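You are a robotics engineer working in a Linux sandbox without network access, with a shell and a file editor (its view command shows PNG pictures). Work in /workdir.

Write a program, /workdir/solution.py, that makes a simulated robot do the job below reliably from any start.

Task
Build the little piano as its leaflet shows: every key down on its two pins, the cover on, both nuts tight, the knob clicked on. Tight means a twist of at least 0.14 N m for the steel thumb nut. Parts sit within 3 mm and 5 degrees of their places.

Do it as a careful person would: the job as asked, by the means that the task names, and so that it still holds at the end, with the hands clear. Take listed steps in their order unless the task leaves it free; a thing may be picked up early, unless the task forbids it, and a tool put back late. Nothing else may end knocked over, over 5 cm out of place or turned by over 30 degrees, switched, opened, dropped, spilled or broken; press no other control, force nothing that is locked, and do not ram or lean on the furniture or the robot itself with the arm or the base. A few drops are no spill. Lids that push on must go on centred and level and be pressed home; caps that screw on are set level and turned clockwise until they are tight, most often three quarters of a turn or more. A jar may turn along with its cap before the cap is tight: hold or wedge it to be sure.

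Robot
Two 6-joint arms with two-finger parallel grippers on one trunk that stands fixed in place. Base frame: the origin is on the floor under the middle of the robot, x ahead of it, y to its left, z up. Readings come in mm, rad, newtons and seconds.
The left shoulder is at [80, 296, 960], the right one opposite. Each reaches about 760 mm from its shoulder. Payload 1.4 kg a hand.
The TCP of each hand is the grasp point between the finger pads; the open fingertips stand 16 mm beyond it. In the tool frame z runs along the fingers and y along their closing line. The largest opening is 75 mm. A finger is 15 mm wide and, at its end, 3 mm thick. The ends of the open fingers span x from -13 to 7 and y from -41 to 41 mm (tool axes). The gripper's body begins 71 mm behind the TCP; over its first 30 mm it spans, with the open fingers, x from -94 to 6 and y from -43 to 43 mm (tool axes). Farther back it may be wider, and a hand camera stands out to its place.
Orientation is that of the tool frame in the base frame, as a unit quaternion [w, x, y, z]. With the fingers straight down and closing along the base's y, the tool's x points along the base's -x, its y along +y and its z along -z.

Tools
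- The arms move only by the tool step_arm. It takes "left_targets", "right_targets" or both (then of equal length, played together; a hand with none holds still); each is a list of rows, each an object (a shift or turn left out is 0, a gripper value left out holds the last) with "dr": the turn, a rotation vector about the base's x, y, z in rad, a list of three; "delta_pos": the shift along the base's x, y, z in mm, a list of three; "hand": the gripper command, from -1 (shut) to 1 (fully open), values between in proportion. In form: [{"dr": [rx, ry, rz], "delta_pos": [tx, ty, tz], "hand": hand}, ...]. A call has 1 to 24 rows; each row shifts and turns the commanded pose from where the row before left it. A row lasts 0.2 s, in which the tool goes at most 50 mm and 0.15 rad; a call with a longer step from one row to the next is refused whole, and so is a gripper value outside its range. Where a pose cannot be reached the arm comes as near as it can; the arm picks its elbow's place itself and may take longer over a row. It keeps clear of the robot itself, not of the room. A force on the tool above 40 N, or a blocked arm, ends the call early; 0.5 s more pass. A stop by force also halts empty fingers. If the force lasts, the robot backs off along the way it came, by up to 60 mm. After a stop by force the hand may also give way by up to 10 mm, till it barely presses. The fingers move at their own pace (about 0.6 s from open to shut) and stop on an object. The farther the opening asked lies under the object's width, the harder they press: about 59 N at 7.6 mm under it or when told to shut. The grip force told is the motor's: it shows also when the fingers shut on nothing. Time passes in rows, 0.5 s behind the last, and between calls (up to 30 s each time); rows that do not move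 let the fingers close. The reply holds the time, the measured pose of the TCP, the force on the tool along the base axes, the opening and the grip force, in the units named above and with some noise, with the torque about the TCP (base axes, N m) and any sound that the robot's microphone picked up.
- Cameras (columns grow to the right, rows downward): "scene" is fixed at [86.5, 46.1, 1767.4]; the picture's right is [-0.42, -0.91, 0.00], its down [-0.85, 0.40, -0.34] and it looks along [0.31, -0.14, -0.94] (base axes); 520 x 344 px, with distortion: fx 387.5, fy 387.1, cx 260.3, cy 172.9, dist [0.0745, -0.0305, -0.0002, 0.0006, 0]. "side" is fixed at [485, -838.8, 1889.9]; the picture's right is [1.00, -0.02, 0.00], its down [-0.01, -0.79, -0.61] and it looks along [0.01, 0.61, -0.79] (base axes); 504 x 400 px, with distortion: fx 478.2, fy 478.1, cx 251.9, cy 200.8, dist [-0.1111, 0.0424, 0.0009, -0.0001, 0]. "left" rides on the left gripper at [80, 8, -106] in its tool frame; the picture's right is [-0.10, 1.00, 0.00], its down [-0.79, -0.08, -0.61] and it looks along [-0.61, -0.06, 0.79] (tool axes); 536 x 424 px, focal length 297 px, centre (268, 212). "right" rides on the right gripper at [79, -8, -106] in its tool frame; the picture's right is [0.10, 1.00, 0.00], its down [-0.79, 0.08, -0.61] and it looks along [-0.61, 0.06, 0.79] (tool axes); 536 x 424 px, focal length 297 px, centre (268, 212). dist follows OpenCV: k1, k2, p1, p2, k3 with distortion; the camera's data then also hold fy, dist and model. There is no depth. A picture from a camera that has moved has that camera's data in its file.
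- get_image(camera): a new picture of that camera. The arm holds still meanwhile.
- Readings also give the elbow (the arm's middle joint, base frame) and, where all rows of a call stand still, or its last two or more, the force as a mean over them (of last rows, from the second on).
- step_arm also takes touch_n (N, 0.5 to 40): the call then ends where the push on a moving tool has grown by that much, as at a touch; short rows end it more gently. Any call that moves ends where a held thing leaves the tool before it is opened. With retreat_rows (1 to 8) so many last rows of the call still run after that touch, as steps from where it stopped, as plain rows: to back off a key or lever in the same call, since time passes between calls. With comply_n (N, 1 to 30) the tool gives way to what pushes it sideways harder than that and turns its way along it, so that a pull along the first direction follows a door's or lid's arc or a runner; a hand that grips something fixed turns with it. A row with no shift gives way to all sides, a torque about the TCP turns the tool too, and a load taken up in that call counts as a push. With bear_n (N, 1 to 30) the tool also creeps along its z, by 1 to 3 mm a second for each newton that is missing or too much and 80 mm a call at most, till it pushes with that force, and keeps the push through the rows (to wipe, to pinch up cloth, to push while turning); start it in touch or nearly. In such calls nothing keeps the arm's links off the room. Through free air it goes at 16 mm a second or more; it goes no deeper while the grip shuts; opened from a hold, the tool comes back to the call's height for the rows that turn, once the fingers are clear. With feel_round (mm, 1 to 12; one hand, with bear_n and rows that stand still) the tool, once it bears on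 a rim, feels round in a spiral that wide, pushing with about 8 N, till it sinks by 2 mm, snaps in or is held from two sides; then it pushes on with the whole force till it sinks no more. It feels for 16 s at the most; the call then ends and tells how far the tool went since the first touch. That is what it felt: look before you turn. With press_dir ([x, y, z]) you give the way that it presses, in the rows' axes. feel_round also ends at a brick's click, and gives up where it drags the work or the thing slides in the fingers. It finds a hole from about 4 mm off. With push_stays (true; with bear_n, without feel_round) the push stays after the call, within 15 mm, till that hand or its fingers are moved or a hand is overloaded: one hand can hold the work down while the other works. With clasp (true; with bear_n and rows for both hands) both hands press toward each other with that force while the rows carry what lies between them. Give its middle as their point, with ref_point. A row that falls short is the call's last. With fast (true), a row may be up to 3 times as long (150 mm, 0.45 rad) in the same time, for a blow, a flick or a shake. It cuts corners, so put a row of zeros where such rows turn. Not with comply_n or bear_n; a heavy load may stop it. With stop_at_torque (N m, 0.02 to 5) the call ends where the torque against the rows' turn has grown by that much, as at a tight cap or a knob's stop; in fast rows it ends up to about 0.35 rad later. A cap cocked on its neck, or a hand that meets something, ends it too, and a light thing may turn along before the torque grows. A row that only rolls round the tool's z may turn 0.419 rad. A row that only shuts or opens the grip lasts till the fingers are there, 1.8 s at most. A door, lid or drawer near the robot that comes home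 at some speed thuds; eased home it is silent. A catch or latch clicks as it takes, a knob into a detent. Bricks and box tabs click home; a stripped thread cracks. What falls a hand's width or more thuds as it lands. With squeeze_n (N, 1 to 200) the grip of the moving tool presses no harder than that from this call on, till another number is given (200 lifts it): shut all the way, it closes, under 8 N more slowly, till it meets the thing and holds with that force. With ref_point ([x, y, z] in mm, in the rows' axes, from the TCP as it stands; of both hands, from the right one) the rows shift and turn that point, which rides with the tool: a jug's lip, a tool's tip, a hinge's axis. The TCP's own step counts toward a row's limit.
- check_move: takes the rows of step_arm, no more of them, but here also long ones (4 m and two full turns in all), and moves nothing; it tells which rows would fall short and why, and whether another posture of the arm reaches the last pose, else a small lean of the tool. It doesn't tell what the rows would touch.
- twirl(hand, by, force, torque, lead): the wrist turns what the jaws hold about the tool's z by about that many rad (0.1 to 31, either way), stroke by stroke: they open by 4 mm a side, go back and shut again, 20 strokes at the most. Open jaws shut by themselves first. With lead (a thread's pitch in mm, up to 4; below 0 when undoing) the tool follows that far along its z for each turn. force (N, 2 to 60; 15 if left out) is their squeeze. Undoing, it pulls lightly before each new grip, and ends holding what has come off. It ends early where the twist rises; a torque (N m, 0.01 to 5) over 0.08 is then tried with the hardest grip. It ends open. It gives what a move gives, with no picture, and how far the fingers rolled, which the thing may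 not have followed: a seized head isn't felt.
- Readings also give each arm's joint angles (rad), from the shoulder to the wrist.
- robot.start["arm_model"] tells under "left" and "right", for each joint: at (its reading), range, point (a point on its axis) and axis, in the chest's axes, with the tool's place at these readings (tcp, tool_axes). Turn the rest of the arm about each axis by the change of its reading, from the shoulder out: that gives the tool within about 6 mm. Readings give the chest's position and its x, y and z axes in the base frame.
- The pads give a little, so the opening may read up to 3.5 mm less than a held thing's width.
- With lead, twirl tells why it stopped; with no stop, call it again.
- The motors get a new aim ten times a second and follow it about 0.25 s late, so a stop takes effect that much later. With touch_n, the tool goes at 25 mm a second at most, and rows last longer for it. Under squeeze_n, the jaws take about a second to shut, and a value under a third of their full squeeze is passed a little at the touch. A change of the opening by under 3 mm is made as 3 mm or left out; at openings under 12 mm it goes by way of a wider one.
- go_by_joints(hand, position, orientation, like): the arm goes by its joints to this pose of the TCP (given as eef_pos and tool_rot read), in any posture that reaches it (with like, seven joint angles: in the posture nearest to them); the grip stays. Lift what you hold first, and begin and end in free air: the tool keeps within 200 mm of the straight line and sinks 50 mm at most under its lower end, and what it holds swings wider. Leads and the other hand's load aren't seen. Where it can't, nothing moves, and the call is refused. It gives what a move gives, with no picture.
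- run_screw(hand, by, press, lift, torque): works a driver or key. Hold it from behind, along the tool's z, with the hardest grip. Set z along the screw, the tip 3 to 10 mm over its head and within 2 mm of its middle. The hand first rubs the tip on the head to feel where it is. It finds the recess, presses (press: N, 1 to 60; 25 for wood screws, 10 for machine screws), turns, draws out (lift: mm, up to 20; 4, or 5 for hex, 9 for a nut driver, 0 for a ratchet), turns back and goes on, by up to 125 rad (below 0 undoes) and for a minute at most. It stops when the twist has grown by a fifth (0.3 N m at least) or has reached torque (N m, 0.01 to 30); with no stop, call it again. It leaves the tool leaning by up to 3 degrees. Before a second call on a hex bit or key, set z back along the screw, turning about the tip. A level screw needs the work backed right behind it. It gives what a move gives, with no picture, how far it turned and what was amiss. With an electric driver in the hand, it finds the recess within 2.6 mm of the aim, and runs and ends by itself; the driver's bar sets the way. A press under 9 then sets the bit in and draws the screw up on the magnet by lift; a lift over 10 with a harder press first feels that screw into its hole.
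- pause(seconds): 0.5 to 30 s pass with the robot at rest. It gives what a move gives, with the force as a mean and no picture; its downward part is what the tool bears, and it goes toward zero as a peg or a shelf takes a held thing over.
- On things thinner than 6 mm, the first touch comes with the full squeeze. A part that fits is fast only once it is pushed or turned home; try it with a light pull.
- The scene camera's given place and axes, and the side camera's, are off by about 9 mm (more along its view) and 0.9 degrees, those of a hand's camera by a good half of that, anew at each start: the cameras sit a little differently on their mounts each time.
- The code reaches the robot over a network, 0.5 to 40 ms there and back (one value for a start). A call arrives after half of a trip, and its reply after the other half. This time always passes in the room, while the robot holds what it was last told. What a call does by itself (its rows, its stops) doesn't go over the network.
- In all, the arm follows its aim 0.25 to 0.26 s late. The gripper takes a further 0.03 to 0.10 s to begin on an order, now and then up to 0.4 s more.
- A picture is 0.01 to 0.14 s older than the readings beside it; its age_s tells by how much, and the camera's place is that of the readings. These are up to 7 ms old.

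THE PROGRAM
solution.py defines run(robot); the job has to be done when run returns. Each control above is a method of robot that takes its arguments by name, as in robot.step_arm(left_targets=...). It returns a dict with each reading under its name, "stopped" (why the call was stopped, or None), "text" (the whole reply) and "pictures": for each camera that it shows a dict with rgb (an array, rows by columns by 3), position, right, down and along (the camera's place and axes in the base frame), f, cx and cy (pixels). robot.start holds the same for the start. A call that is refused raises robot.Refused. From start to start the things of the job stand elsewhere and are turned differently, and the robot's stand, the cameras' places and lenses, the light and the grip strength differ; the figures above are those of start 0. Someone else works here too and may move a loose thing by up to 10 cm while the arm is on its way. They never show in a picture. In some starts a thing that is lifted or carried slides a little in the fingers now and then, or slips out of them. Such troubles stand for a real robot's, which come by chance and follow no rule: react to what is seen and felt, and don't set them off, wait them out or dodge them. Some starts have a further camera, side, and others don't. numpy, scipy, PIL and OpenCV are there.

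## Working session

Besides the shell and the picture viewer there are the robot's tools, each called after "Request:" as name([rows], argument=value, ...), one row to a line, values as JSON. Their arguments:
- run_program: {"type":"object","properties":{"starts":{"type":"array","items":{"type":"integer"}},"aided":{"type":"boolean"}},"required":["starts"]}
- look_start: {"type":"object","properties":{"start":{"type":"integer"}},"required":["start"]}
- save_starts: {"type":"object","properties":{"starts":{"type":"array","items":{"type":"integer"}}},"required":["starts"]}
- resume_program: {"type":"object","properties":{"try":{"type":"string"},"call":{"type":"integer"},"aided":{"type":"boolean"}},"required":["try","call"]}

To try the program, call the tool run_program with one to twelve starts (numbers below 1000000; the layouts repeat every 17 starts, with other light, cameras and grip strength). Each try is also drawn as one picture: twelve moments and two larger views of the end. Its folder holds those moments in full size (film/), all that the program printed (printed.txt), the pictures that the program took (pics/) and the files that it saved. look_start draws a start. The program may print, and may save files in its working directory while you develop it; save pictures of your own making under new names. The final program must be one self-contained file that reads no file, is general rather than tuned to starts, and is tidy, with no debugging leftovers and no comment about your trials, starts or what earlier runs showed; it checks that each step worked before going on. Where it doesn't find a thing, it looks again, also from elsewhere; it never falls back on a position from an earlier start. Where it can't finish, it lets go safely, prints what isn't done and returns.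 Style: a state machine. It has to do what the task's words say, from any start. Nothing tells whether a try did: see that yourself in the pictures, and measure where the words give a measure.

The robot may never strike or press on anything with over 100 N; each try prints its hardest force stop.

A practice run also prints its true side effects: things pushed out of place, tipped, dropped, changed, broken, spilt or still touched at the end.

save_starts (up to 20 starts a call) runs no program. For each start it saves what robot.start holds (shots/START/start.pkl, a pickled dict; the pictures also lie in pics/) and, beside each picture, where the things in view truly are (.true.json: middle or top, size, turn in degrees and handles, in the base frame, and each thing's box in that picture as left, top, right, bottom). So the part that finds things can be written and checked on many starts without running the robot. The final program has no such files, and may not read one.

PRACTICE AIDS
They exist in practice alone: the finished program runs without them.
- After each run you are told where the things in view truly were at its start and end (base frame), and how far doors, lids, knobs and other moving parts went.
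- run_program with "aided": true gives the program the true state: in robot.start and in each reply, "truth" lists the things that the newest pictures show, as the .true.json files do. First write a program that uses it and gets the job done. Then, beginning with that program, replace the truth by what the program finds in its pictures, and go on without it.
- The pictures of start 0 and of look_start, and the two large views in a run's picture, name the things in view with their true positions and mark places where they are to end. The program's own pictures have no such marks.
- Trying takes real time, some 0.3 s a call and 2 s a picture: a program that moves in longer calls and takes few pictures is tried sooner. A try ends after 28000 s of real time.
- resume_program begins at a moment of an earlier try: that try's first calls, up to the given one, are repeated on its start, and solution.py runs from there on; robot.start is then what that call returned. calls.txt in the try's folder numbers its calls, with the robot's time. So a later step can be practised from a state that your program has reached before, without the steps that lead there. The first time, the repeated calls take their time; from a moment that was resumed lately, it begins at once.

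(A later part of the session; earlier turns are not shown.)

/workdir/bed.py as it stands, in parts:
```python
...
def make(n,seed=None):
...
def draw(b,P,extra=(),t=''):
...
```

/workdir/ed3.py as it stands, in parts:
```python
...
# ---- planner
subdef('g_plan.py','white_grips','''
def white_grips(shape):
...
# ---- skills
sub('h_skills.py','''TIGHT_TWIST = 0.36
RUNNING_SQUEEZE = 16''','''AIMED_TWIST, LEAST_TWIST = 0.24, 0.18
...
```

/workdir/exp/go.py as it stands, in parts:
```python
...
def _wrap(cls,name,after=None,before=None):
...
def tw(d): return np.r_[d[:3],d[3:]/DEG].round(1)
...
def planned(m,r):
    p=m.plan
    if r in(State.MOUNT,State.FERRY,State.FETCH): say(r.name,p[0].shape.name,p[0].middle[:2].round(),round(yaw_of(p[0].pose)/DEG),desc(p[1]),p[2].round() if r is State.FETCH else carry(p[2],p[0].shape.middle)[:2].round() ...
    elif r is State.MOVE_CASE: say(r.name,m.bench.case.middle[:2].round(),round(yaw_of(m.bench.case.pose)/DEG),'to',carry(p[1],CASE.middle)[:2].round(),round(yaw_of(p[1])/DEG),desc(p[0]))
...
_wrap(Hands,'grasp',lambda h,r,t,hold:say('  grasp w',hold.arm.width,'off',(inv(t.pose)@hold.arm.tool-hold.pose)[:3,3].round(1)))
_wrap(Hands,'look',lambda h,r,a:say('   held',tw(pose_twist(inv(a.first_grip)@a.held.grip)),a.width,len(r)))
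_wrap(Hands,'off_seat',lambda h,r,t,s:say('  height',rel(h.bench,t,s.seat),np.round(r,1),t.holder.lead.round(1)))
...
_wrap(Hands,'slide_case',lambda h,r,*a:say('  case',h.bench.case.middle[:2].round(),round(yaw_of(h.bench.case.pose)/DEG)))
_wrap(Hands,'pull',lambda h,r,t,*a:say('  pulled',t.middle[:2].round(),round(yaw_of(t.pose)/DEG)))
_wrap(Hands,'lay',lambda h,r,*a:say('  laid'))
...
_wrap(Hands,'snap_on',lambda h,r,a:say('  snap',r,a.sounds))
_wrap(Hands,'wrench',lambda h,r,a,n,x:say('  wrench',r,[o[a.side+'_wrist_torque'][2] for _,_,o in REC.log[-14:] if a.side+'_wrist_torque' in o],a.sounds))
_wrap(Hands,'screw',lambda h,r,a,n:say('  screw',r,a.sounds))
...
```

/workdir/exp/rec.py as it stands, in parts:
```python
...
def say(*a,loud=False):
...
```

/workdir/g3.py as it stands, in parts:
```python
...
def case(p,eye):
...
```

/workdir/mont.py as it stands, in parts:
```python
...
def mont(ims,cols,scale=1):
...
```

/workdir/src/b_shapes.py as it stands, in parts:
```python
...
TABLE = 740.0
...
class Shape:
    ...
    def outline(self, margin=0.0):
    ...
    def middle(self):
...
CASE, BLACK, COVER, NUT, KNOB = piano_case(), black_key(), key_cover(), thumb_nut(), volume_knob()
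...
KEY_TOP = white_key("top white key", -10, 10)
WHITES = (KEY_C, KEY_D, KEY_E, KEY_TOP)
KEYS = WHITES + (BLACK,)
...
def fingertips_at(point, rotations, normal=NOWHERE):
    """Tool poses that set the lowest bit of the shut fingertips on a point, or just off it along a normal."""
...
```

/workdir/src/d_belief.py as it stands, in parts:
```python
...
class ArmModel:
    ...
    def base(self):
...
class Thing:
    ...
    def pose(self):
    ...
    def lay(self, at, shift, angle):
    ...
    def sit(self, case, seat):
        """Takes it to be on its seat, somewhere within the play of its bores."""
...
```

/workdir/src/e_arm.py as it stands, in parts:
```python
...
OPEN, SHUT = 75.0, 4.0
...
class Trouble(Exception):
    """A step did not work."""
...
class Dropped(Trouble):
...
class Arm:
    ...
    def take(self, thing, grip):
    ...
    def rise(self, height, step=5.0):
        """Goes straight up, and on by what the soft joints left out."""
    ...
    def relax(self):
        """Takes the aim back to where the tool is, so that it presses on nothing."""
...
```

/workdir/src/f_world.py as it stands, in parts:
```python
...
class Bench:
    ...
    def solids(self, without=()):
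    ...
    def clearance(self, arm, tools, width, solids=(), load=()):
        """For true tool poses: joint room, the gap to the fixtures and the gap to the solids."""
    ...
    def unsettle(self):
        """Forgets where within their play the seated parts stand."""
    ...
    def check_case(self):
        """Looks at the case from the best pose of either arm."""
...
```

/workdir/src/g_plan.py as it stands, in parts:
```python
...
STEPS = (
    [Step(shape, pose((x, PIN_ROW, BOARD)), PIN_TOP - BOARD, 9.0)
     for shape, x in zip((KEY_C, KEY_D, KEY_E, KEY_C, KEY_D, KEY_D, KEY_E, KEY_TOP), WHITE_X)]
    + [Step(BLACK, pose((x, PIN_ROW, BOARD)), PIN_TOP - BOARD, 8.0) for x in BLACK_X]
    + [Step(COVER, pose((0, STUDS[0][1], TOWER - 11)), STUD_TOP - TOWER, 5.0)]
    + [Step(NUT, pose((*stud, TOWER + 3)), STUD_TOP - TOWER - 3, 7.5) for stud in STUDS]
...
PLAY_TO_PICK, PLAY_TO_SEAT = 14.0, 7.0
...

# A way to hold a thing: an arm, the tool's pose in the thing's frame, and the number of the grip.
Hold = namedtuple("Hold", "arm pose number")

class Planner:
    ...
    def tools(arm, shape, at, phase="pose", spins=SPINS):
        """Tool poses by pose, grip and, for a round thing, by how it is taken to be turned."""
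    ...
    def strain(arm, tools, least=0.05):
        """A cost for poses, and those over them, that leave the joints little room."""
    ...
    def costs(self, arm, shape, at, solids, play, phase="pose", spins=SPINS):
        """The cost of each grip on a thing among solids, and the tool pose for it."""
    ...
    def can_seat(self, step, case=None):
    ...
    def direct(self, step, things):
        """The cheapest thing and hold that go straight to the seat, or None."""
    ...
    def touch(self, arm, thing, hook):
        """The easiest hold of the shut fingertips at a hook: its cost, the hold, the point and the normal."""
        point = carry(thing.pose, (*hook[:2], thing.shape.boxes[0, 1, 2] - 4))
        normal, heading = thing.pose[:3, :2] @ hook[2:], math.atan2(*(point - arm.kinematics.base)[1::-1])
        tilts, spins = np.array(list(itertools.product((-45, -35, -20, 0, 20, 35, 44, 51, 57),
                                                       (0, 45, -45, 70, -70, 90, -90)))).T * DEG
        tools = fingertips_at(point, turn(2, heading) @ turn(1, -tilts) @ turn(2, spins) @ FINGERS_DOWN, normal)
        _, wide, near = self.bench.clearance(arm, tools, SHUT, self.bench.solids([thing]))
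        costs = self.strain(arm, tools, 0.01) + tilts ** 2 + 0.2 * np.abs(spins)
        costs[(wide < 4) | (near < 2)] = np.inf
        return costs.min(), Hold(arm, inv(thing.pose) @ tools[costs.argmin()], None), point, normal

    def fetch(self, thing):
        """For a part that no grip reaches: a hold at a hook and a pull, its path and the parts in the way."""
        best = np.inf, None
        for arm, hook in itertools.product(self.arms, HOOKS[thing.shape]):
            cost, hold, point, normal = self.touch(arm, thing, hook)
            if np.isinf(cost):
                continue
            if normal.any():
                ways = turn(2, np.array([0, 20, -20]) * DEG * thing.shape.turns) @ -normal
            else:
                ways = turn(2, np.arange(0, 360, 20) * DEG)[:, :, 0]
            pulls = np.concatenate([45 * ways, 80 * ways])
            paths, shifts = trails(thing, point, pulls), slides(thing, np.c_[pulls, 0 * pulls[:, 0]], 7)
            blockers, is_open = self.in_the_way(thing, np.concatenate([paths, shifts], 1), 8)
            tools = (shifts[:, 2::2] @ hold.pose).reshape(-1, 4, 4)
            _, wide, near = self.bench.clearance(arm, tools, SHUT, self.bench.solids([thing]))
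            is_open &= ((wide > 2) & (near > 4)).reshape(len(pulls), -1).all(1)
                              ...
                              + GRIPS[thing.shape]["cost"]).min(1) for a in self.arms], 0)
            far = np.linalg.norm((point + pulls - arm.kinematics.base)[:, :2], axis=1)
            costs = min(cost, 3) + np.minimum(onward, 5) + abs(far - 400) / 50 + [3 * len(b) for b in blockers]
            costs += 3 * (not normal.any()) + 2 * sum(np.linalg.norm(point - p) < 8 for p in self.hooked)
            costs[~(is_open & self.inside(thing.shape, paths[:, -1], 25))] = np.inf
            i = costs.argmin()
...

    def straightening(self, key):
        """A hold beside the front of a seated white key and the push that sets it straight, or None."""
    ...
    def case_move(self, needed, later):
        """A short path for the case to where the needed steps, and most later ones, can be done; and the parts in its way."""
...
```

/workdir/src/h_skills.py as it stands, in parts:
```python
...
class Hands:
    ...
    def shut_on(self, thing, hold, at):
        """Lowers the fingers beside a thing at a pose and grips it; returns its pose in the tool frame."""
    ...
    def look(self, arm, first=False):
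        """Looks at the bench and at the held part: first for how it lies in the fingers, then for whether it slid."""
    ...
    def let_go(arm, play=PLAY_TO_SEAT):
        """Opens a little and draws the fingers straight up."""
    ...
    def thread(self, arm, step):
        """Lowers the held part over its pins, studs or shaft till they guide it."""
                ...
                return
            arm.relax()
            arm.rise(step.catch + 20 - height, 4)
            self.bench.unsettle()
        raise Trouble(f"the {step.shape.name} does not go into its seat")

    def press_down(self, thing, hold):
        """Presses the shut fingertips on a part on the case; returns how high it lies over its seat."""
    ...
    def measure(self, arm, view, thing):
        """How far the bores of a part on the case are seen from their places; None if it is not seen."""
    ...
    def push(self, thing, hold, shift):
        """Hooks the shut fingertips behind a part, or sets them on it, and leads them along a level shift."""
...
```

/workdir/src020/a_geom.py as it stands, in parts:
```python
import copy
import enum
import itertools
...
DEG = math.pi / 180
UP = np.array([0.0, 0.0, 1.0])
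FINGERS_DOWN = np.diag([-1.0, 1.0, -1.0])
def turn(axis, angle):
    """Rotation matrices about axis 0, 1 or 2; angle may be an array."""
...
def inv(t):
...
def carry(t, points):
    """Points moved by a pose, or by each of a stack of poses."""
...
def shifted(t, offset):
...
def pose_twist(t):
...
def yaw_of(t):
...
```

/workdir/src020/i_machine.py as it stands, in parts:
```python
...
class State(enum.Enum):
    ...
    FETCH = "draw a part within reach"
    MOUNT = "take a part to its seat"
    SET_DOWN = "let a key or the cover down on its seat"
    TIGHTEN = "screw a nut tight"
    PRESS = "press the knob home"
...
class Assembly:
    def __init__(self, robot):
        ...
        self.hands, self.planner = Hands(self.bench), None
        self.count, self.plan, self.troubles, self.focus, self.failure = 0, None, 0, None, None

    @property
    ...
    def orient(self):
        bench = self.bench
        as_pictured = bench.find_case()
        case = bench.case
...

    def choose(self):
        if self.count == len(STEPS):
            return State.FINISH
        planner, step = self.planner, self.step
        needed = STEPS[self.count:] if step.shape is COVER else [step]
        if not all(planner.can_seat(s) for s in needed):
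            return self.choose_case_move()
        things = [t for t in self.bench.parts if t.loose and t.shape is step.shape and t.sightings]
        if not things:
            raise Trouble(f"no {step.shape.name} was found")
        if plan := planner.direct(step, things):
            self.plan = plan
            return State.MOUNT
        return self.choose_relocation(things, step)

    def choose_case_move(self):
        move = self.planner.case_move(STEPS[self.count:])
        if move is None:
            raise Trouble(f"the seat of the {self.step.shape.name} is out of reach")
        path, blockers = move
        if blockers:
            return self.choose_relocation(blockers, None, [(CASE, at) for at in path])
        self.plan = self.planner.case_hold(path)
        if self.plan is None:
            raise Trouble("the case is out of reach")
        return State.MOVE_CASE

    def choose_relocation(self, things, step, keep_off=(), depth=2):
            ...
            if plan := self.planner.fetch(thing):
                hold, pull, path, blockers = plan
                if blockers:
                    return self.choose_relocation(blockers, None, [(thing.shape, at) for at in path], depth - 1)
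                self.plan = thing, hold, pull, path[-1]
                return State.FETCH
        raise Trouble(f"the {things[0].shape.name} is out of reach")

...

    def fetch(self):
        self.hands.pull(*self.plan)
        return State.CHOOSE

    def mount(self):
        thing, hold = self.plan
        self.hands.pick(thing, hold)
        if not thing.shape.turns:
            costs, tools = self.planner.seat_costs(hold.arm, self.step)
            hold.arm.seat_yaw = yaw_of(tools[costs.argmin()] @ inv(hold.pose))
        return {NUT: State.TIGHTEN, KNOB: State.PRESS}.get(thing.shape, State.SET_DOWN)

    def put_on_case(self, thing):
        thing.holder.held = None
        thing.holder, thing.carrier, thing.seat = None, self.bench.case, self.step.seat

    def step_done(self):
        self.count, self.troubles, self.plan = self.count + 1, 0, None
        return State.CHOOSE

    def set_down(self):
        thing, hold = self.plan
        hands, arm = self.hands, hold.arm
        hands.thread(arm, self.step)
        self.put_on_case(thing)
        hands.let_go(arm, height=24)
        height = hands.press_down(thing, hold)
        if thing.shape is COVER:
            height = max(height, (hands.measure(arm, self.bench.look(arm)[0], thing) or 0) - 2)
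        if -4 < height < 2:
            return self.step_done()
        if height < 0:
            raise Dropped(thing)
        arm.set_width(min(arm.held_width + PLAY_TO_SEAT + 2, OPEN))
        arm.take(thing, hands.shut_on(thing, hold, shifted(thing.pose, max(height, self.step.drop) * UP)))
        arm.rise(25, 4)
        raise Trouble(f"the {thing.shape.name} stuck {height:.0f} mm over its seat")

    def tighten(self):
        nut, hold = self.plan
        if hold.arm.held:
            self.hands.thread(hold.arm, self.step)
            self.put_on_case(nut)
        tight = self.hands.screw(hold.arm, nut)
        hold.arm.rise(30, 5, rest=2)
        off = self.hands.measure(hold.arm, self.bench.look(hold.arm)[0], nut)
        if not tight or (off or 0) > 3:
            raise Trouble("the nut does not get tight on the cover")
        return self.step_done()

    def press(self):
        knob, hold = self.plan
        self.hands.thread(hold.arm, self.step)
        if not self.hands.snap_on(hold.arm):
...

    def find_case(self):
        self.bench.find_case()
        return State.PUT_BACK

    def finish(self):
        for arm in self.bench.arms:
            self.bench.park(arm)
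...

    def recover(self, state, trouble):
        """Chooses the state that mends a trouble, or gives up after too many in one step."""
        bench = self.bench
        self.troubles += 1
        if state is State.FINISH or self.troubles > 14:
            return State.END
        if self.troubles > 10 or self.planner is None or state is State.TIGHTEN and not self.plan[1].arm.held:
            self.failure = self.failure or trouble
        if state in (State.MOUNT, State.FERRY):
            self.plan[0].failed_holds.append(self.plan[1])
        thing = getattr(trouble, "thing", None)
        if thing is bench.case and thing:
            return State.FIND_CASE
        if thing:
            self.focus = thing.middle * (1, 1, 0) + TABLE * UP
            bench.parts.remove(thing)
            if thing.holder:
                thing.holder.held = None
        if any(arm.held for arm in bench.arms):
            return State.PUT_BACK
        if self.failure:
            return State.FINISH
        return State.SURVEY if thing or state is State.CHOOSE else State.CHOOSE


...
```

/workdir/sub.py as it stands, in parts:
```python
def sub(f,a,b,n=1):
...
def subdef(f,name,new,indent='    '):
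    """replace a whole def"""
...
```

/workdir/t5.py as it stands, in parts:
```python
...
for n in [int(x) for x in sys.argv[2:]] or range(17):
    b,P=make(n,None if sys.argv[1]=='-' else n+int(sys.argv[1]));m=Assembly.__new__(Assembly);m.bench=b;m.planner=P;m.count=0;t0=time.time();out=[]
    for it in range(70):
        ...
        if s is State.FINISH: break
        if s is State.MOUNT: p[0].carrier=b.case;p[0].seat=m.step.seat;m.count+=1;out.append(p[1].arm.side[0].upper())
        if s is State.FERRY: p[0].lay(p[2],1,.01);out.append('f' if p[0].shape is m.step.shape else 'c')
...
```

```bash
cd /workdir; cat > ed4.py <<'E'
from sub import *
sub('h_skills.py','''        arm.relax()
        arm.rise(30 - min(height, 0), 6)
        return height''','''        arm.move(shifted(goal, 38 * UP), 6, rest=2)
        return height''')
sub('a_geom.py','import copy\n','import contextlib\nimport copy\n')
M='i_machine.py'
sub(M,'''    MOUNT = "take a part to its seat"
    SET_DOWN = "let a key or the cover down on its seat"
''','''    STRAIGHTEN = "push a white key out of the last one's room"
    MOUNT = "pick up the next part"
    SET_DOWN = "let a key or the cover down on its seat"
    SETTLE = "press it down and feel that it is home"
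    LIFT_OFF = "take a part that stuck off again"
''')
sub(M,'''        self.count, self.plan, self.troubles, self.focus, self.failure = 0, None, 0, None, None
''','''        self.count = self.moves = self.troubles = 0
        self.plan = self.focus = self.failure = None
        self.stuck_at = 0.0
''')
subdef(M,'choose','''
    def choose(self):
        if self.count == len(STEPS):
            return State.FINISH
        planner, step = self.planner, self.step
        self.moves += 1
        if self.moves > 30:
            raise Trouble(f"no move brings the {step.shape.name} to its seat")
        if not planner.can_seat(step):
            return self.choose_case_move([step])
        if step.shape is COVER and self.moves < 8:
            for later in STEPS[self.count + 1:]:
                with contextlib.suppress(Trouble):
                    if not planner.can_seat(later):
                        return self.choose_case_move([step, later])
        if step.shape is KEY_TOP and (key := self.bench.marks[-1]).lean > 1.1 * DEG and self.moves < 12:
            if plan := planner.straightening(key):
                self.plan = key, *plan
                return State.STRAIGHTEN
        things = [t for t in self.bench.parts if t.loose and t.shape is step.shape and t.sightings]
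        if not things:
            raise Trouble(f"no {step.shape.name} was found")
        if plan := planner.direct(step, things):
            self.plan = plan
            return State.MOUNT
        return self.choose_relocation(things, step)
''')
sub(M,'''    def choose_case_move(self):
        move = self.planner.case_move(STEPS[self.count:])''','''    def choose_case_move(self, needed):
        move = self.planner.case_move(needed, STEPS[self.count + 1:])''')
sub(M,'''                hold, pull, path, blockers = plan
''','''                hold, point, pull, path, blockers = plan
''')
sub(M,'''                self.plan = thing, hold, pull, path[-1]
''','''                self.plan = thing, hold, pull, path
                self.planner.hooked.append(point)
''')
subdef(M,'fetch','''
    def fetch(self):
        thing, hold, pull, path = self.plan
        self.hands.push(thing, hold, pull)
        self.forget(thing)
        self.focus = carry(path[len(path) // 2], thing.shape.middle)
        self.bench.hints += [(thing.shape, at) for at in path[::3]]
        return State.SURVEY

    def straighten(self):
        self.hands.push(*self.plan)
        self.bench.unsettle()
        self.bench.look(self.plan[1].arm)
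        return State.CHOOSE
''')
sub(M,'''            hold.arm.seat_yaw = yaw_of(tools[costs.argmin()] @ inv(hold.pose))
''','''            hold.arm.seat_yaw = yaw_of(inv(self.bench.case.pose) @ tools[costs.argmin()] @ inv(hold.pose))
''')
subdef(M,'put_on_case','''
    def put_on_case(self, thing):
        thing.holder.held = None
        thing.sit(self.bench.case, self.step.seat)

    def forget(self, thing):
        """Strikes out a part, so that the next survey looks for it, first where it last was."""
        self.focus = thing.middle * (1, 1, 0) + TABLE * UP
        self.bench.parts.remove(thing)
        if thing.holder:
            thing.holder.held = None
''')
subdef(M,'step_done','''
    def step_done(self):
        self.count, self.moves, self.troubles, self.plan = self.count + 1, 0, 0, None
        return State.CHOOSE
''')
subdef(M,'set_down','''
    def set_down(self):
        thing, hold = self.plan
        self.hands.thread(hold.arm, self.step)
        self.put_on_case(thing)
        self.hands.let_go(hold.arm)
        return State.SETTLE

    def settle(self):
        (thing, hold), bench = self.plan, self.bench
        height = self.hands.press_down(thing, hold)
        if height < -4:
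            raise Dropped(thing)
        bench.unsettle()
        view, _ = bench.look(hold.arm)
        if thing.shape is COVER:
            height = max(height, (self.hands.measure(hold.arm, view, thing) or 0) - 2)
        if height >= 2:
            self.stuck_at = height
            return State.LIFT_OFF
        if thing.shape is not BLACK:
            bench.marks.append(thing)
            bench.look(hold.arm, view)
        return self.step_done()

    def lift_off(self):
        thing, hold = self.plan
        arm, at = hold.arm, shifted(thing.pose, max(self.stuck_at, self.step.drop) * UP)
        arm.move(shifted(at @ hold.pose, 20 * UP), 5, width=arm.held_width + PLAY_TO_SEAT + 3, rest=2)
        arm.take(thing, self.hands.shut_on(thing, hold, at))
        arm.rise(25, 4)
        raise Trouble(f"the {thing.shape.name} stuck {self.stuck_at:.0f} mm over its seat")
''')
sub(M,'hold.arm.rise(30, 5, rest=2)','hold.arm.rise(28)')
subdef(M,'find_case','''
    def find_case(self):
        self.bench.find_case()
        self.bench.check_case()
        return State.PUT_BACK
''')
subdef(M,'recover','''
    def recover(self, state, trouble):
        """Chooses the state that mends a trouble, or gives up after too many in one step."""
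        bench, thing = self.bench, getattr(trouble, "thing", None)
        holding = any(arm.held for arm in bench.arms)
        self.troubles += 1
        if state is State.FINISH or self.troubles > 14:
            return State.END
        if self.troubles > 10 or self.planner is None or state is State.TIGHTEN and not holding:
            self.failure = self.failure or trouble
        if state in (State.MOUNT, State.FERRY, State.SET_DOWN, State.TIGHTEN, State.PRESS):
            self.plan[0].failed_holds.append(self.plan[1])
        if thing and (thing is bench.case or state is State.STRAIGHTEN) and not self.failure:
            return State.FIND_CASE
        if thing in bench.parts:
            self.forget(thing)
        if any(arm.held for arm in bench.arms):
            return State.PUT_BACK
        if self.failure:
            return State.FINISH
        if state in (State.SETTLE, State.LIFT_OFF) and not thing:
            return State.SETTLE
        return State.SURVEY if thing or state is State.CHOOSE else State.CHOOSE
''')
# dev wrappers
G='exp/go.py'
sub(G,'''(State.MOUNT,State.FERRY,State.FETCH): say(''','''(State.MOUNT,State.FERRY,State.FETCH,State.STRAIGHTEN): say(''')
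sub(G,'''p[2].round() if r is State.FETCH else''','''p[2].round() if r in(State.FETCH,State.STRAIGHTEN) else''')
sub(G,'''_wrap(Hands,'look',lambda h,r,a:say('   held',tw(pose_twist(inv(a.first_grip)@a.held.grip)),a.width,len(r)))''',
'''def pre(h,a,**k): h.g0=a.held.grip
def post(h,r,a,**k):
    b=h.bench;say('   held',tw(pose_twist(inv(h.g0)@a.held.grip)) if a.held.grip is not h.g0 else '=',a.width,'case' if b.case in r else '-',len(r))
_wrap(Hands,'look',post,pre)
_wrap(Hands,'bring',lambda h,r,a,s,o:say('  lean',a.seat_yaw/DEG,np.array([k.lean/DEG for k in h.bench.marks]).round(1)) if s.shape in KEYS else 0)
_wrap(Assembly,'settle',lambda m,r:say('  leans',np.array([k.lean/DEG for k in m.bench.marks]).round(1)))''')
sub(G,'''_wrap(Hands,'pull',lambda h,r,t,*a:say('  pulled',t.middle[:2].round(),round(yaw_of(t.pose)/DEG)))''','''_wrap(Hands,'push',lambda h,r,t,*a:say('  pushed'))''')
sub(G,'''lambda h,r,a,n,x:say('  wrench',r,''','''lambda h,r,a,n,x,i:say('  wrench',r,'idle',i,''')
E
python ed4.py; ./build.sh exp/go.py; sed -i 's/m.count=0;/m.count=m.moves=0;/; s/if s is State.MOUNT: p\[0\].carrier=b.case;p\[0\].seat=m.step.seat;m.count+=1;/if s is State.MOUNT: p[0].sit(b.case,m.step.seat);b.marks+=[p[0]]*(p[0].shape in WHITES);m.count+=1;m.moves=0;/; s/p\[0\].lay(p\[3\],1,.01);out.append(f.<{p\[0\].shape.name\[:3\]}{180-tilt_of(p\[1\].pose)\/DEG:.0f}>.)/p[0].lay(p[3][-1],1,.01);out.append(f"<{p[0].shape.name[:3]}{180-tilt_of(p[1].pose)\/DEG:.0f} {carry(inv(p[3][0]),P.hooked[-1])[:2].round()}>")/' t5.py; cat t5.py; (python t5.py - > v/t5a.txt &  python t5.py 100 > v/t5b.txt; wait); cat v/t5a.txt v/t5b.txt
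```

```text
from bed import *
for n in [int(x) for x in sys.argv[2:]] or range(17):
    b,P=make(n,None if sys.argv[1]=='-' else n+int(sys.argv[1]));m=Assembly.__new__(Assembly);m.bench=b;m.planner=P;m.count=m.moves=0;t0=time.time();out=[]
    for it in range(70):
        try: s=m.choose()
        except Trouble as e: out.append(f'!!{m.count} {e}');break
        p=m.plan
        if s is State.FINISH: break
        if s is State.MOUNT: p[0].sit(b.case,m.step.seat);b.marks+=[p[0]]*(p[0].shape in WHITES);m.count+=1;m.moves=0;out.append(p[1].arm.side[0].upper())
        if s is State.FERRY: p[0].lay(p[2],1,.01);out.append('f' if p[0].shape is m.step.shape else 'c')
        if s is State.FETCH: p[0].lay(p[3][-1],1,.01);out.append(f"<{p[0].shape.name[:3]}{180-tilt_of(p[1].pose)/DEG:.0f} {carry(inv(p[3][0]),P.hooked[-1])[:2].round()}>")
        if s is State.MOVE_CASE: out.append(f'M({np.linalg.norm(carry(p[1],CASE.middle)-b.case.middle):.0f},{wrap(yaw_of(p[1])-yaw_of(b.case.pose))/DEG:.0f})');b.case.lay(p[1],1,.01)
    print(n,''.join(out),round(time.time()-t0),flush=True)
0 LLfLRLR<whi44 [  0. -88.]>fRfRLLLRfRM(190,45)fLfLfLL 3
1 LRRRRfRRRLLfRfRfRM(126,0)fRLRR 3
2 RRfRfRfRfRfRRRRfRfR<bla20 [  0. -63.]>!!12 the black key is out of reach 2
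3 LLLRRRRRLLLM(171,-45)LLfLLfRL 3
4 LLLfLRfRfRRLLLLfRM(134,-45)RL<nut57 [-8. -7.]>fRfL 3
5 RLLRLRRfLLLLfLfLM(165,-45)<cov51 [-97. -25.]>fLfL<nut44 [-10.   4.]>fLL 4
6 RRRfRRfRRRRRfRfRfRM(190,-15)<cov51 [97. 25.]>RLfRL 3
7 LLRfLLfLRRLLLfLfLM(141,-45)<cov57 [-107.    0.]><cov57 [ 97. -25.]>fLLfLL 4
8 fRRfRfRfRLLLfRfRfRfRfLM(82,-30)fRfRLR 6
9 LfLLLfLfLfLfLLLfLfLfLM(197,30)fLfLfLL 5
10 RRRRR<whi51 [  0. -88.]>c<whi51 [  4. -40.]>fRRRRfRfRfRfRfM(181,-30)RLfRL 6
11 LLLLLRRRLLLLfLM(128,-45)<cov51 [-97.  25.]>fLLfRL 4
12 fcM(170,-45)LRLfLRfLLLLLLfLfL<cov44 [-97.  25.]>RLfLL 37
13 fLLLfLfLfLLLLLLfLfLM(134,30)fRfLfRL 5
14 LLLRRRRfRLLfRfRfRM(146,-45)<cov57 [-76.  -5.]>c<cov44 [-97.  25.]>fLfLRR 6
15 RLLfLRfLRRLLRfLfLM(152,-45)fRLRL 5
16 RRRRRfRfRfRRRfRfRfRcM(60,-15)RRRR 6
0 LLRfLLfR<whi57 [ -4. -40.]>fRRLLRfLfRcM(190,-45)fLLRL 4
1 LRRRRRfRRLLfRfRfRcM(120,15)RLRL 4
2 fRRfRfRRfRfRRRRRfR<bla20 [  0. -63.]>!!12 the black key is out of reach 2
3 LLLRRRccccM(226,30)LLLLLLLfLLfLL 32
4 LLLfLRfRfRRLLLLfRM(134,-45)RfL<nut57 [-5. -9.]>fRfL 5
5 LLLRLRfLRLLLfLfLM(152,-45)<cov51 [-97. -25.]>fLfLfLfL 5
6 RRRfRRfRRRRRfRfRfRM(190,-15)<cov51 [97. 25.]>RfRfRL 5
7 LLRRLLfLRLLLfLfLM(171,-15)<cov51 [-107.    0.]>c<cov57 [-50. -25.]>fLfLfLL 6
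8 fRfRfRfRfRLfRRfRfRfRfRfLM(82,-15)RfRLfR 7
9 LLLfLLfLfLfLLfLfLfLfLM(181,30)fLLRL 5
10 RRR<whi51 [  0. -88.]><whi51 [   0. -100.]><cov35 [-76.  -5.]>!!3 the white key C/F is out of reach 2
11 LLLRLRRRLLLLfLM(152,0)<cov51 [-76.  -5.]>fLfLfLL 4
12 ccM(184,-45)LRLLfLfLRLLLfLfLfL<cov44 [-97.  25.]>RfLfLfL 35
13 LLLfLLfLfLfLLLLfLfLM(126,15)fRL<nut44 [8. 7.]>fLL 5
14 LLLRRRRRLLfRfRfRM(152,-45)<cov57 [-76.  -5.]>!!13 the cover is out of reach 4
15 RLLfRRRfRRLRLfLfLM(152,-45)fRLRR 5
16 RRRfRfRfRfRfRRRfRfRfRM(60,-15)RRRR 5
```

```bash
cd /workdir; cat > x6.py <<'E'
# x6.py seed:layout ... : draws the state at each fetch / failure
from bed import *
ims=[]
for arg in sys.argv[1:]:
    sd,n=arg.split(':');n=int(n)
    b,P=make(n,None if sd=='-' else n+int(sd));m=Assembly.__new__(Assembly);m.bench=b;m.planner=P;m.count=m.moves=0
    for it in range(70):
        try: s=m.choose()
        except Trouble as e: ims.append(draw(b,P,t=f'{arg} {e}'));break
        p=m.plan
        if s is State.FINISH: break
        if s is State.MOUNT: p[0].sit(b.case,m.step.seat);b.marks+=[p[0]]*(p[0].shape in WHITES);m.count+=1;m.moves=0
        if s is State.FERRY: p[0].lay(p[2],1,.01)
        if s is State.FETCH: ims.append(draw(b,P,[(p[0].shape,p[3][-1])],f'{arg} {p[1].arm.side} {p[2].round()}'));p[0].lay(p[3][-1],1,.01)
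        if s is State.MOVE_CASE: b.case.lay(p[1],1,.01)
cv2.imwrite('v/a.png',mont(ims,3))
E
python x6.py -- 2>/dev/null; python x6.py -:2 100:10 100:14
```

```text
(no output)
```

View /workdir/v/a.png

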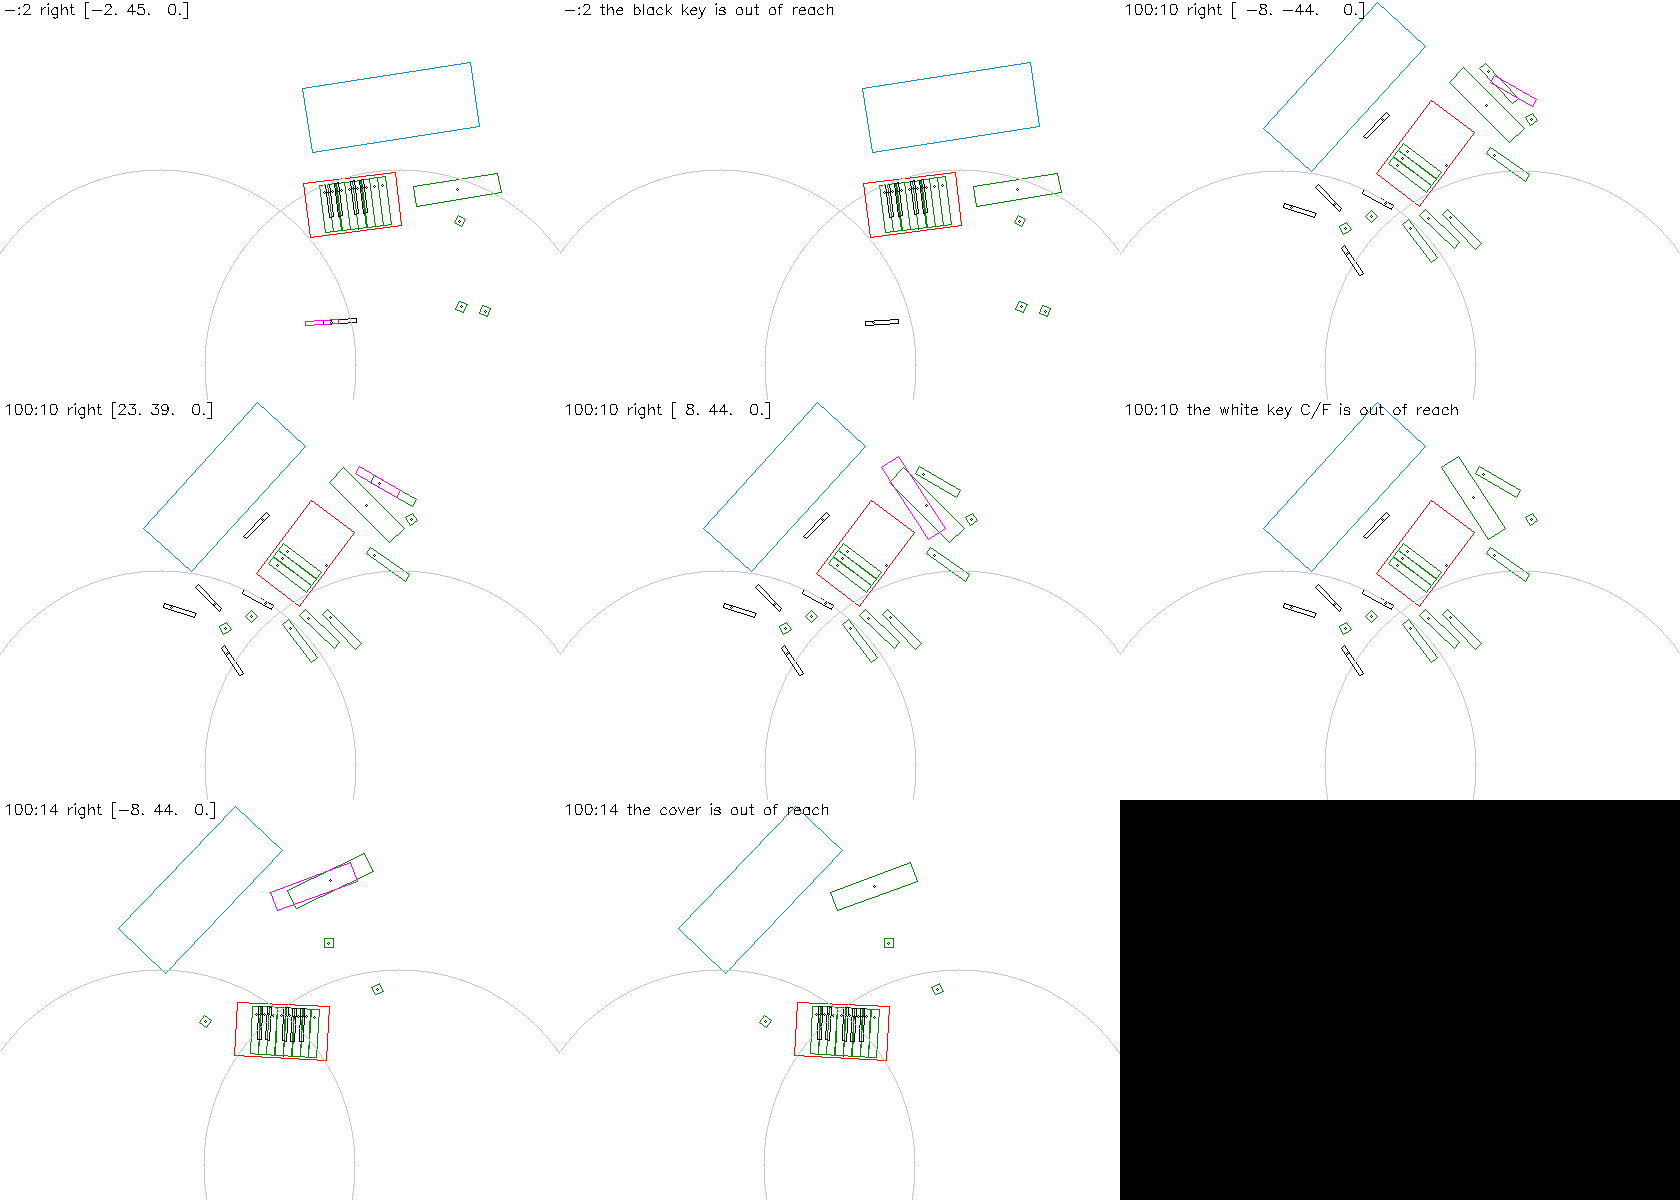

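```bash
cd /workdir; cat > ed5.py <<'E'
from sub import *
sub('g_plan.py','''        tilts, spins = np.array(list(itertools.product((-45, -35, -20, 0, 20, 35, 44, 51, 57),
                                                       (0, 45, -45, 70, -70, 90, -90)))).T * DEG
        tools = fingertips_at(point, turn(2, heading) @ turn(1, -tilts) @ turn(2, spins) @ FINGERS_DOWN, normal)
        _, wide, near = self.bench.clearance(arm, tools, SHUT, self.bench.solids([thing]))
        costs = self.strain(arm, tools, 0.01) + tilts ** 2 + 0.2 * np.abs(spins)
''','''        swings, tilts, spins = TOUCH_TURNS.T
        rotations = turn(2, heading + swings) @ turn(1, -tilts) @ turn(2, spins - swings) @ FINGERS_DOWN
        tools = fingertips_at(point, rotations, normal)
        _, wide, near = self.bench.clearance(arm, tools, SHUT, self.bench.solids([thing]))
        costs = self.strain(arm, tools, 0.01) + tilts ** 2 + 0.2 * np.abs(spins) + 0.3 * np.abs(swings)
''')
sub('g_plan.py','''
# A way to hold a thing''','''# How the fingers stand there: whereto they tilt, counted from the arm's heading, by how much, and their spin.
TOUCH_TURNS = np.array([(swing, tilt, spin) for tilt in (-50, -35, -20, 0, 20, 35, 44, 51, 57)
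                        for swing in ((0, 30, -30, 60, -60) if tilt < 0 else (0,))
                        for spin in (0, 45, -45, 70, -70, 90, -90)]) * DEG

# A way to hold a thing''')
sub('g_plan.py','''            far = np.linalg.norm((point + pulls - arm.kinematics.base)[:, :2], axis=1)
            costs = min(cost, 3) + np.minimum(onward, 5) + abs(far - 400) / 50 + [3 * len(b) for b in blockers]
            costs += 3 * (not normal.any()) + 2 * sum(np.linalg.norm(point - p) < 8 for p in self.hooked)
''','''            gain = self.remoteness(thing.shape, thing.pose[None]) - self.remoteness(thing.shape, paths[:, -1])
            costs = min(cost, 3) + np.minimum(onward, 5) - gain / 15 + 6 * (gain < 5) + [1.5 * len(b) for b in blockers]
            costs += 4 * (not normal.any()) + 2 * sum(np.linalg.norm(point - p) < 8 for p in self.hooked)
''')
sub('g_plan.py','''    def fetch(self, thing):''','''    def remoteness(self, shape, poses):
        """How far a thing's middle and its nearest corner lie from the arms, and how deep by the trunk."""
        points = carry(poses, np.vstack([shape.middle, shape.outline()]))[..., :2]
        far = np.array([np.linalg.norm(points - arm.kinematics.base[:2], axis=-1) for arm in self.arms])
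        far = ((far[..., 0] + far[..., 1:].min(-1)) / 2).min(0)
        return np.maximum(far - 480, 0) + 2 * np.maximum(240 - points[:, 0, 0], 0)

    def fetch(self, thing):''')
E
python ed5.py; (python t5.py - 0 2 4 5 6 7 9 10 11 14 > v/t5a.txt &  python t5.py 100 0 2 4 5 6 7 9 10 11 14 > v/t5b.txt; wait); cat v/t5a.txt v/t5b.txt;  (python t5.py 200 0 2 4 5 6 7 9 10 11 14 > v/t5a.txt &  python t5.py 300 0 2 4 5 6 7 9 10 11 14 > v/t5b.txt; wait); cat v/t5a.txt v/t5b.txt
```

```text
0 LLLRfL<whi44 [  0. -88.]>fRfRRLLLRfRM(206,-30)fLLfLL 3
2 RfRRfRfRfRfRRRRfRfR<bla50 [0. 4.]>fRM(63,0)RRRR 5
4 LLLRRfRfRRLLLLfRM(134,-45)RfL<nut57 [-8. -7.]>fR<kno20 [8. 7.]>L 4
5 LLLLRRRRLLLfLfLM(161,-45)<cov51 [-76.  -5.]>fLLfLfL 3
6 RRRfRRRfRRRRfRfRfRM(190,-15)<cov51 [50. 25.]>RLfRL 4
7 LLLfLRfLLRLLLfLfLM(171,-30)<cov57 [-107.    0.]>c<cov57 [ 50. -25.]>fLLfLL 4
9 LLLfLLfLfLfLLLfLfLfLM(184,15)fLLfLL 4
10 RRRRRRRc<top57 [ 10. -40.]>RRfRfRfRfRfM(184,-30)LRfRL 5
11 RLLRLRLfRLLLLfLM(134,-45)c<cov51 [-97.  25.]>fLfLRL 5
14 LLLLRRRRLLfRfRfRM(146,-45)<cov57 [-76.  -5.]>c<cov51 [-50.  25.]>fLfLRL 6
0 LLRfLLfR<whi57 [ -4. -40.]>fRRLLRfLfRcM(190,-45)fLLRL 5
2 fRRfRfRRfRfRRRRRfR<bla35 [0. 4.]>fRM(45,0)RRR<kno35 [0. 0.]>R 5
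4 LLLfLRfRfRRLLLLfRM(134,-45)RfL<nut57 [-5. -9.]>fRfL 3
5 LLLRLRfLRLLLfLfLM(152,-45)<cov57 [-50. -25.]>fLfLfLfL 4
6 RRRfRRfRRRRRfRfRfRM(190,-15)<cov51 [50. 25.]>RfRfRL 3
7 LLRRLLfLRLLLfLfLM(171,-15)c<cov57 [ 50. -25.]>fLfLfLL 4
9 LLLfLLfLfLfLLfLfLfLfLM(181,30)fLLRL 5
10 RRRc<whi51 [  0. -88.]><cov35 [-76.  -5.]>c!!3 the white key C/F is out of reach 4
11 LLLRLRRRLLLLfLM(152,0)<cov51 [-76.  -5.]>fLfLfLL 4
14 LLLRRRRRLLfRfRfRM(152,-45)<cov57 [-76.  -5.]>!!13 the cover is out of reach 4
0 RLLfLL<whi44 [  0. -88.]>RRfRLLRfRfRM(190,-45)fLLRL 4
2 RRfRRfRfRfRRRRfRfRfRM(63,0)RRRfR 5
4 LLLLLRfRfRLLLLfRM(189,-30)RfL<nut57 [-8. -7.]>fLL 4
5 LLLRRfLRLLLLfLfLM(152,-45)<cov57 [-50. -25.]>fLfLfLfL 5
6 RRRfRRRfRRLRfRfRfRM(181,-30)<cov51 [50. 25.]>RLfRfR 4
7 RLLfLLLfLRLLLfLfLM(181,30)<cov57 [76. -5.]>fLLfLL 4
9 LfLLfLfLfLL<top44 [0. 4.]>fLLfLfLfLfLM(197,30)fLLfLfL 5
10 RRRRRcc<whi57 [  4. -40.]>RRRfRfRfRfRfR<cov20 [-97.  25.]>M(184,-45)RfLfRL 7
11 RLLLLRRRLLLLfLM(152,0)<cov57 [107.   0.]>fLfLfLfL 5
14 RLLRRRRRLLfRfRfRM(146,-45)<cov57 [-0. -5.]>c<cov51 [-50.  25.]>fLfLRL 6
0 LLLfLLfL<whi51 [  0. -88.]>fRfRLLLfLfLM(180,45)RLfLL 4
2 RRRfRRfRfRfRRRRfRfRM(63,15)RRRR 5
4 LLRLfRfRRfRLLLfRfRM(146,-45)RfL<nut57 [-5. -9.]>fRL 5
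5 LLLRRfLLRLLLfLfLcM(161,-30)<cov44 [-76.  -5.]>fLLfLfL 6
6 RRRRRfRfRRRRfRfRfRM(165,-30)<cov51 [50. 25.]>RfLfRL 4
7 RLLfLLLRfRLLLfLfLM(156,-45)<cov57 [-107.    0.]><cov57 [ 50. -25.]>LLfLL 4
9 LLfLfLLfLfLLLfLfLfLfLM(190,30)fLLfLL 5
10 RRRc<cov35 [-76.  -5.]><whi44 [  0. -88.]>fRRRRRRfRfRfRfRM(165,-45)fRLRL 5
11 LLRRLLRRLLLLfLM(152,15)<cov57 [-97.  25.]>fLfLfLfL 4
14 LLRRRRRfRLLfRfRfRM(146,-45)<cov57 [-76.  -5.]>c<cov51 [ 0. 25.]>fLLRR 6
```

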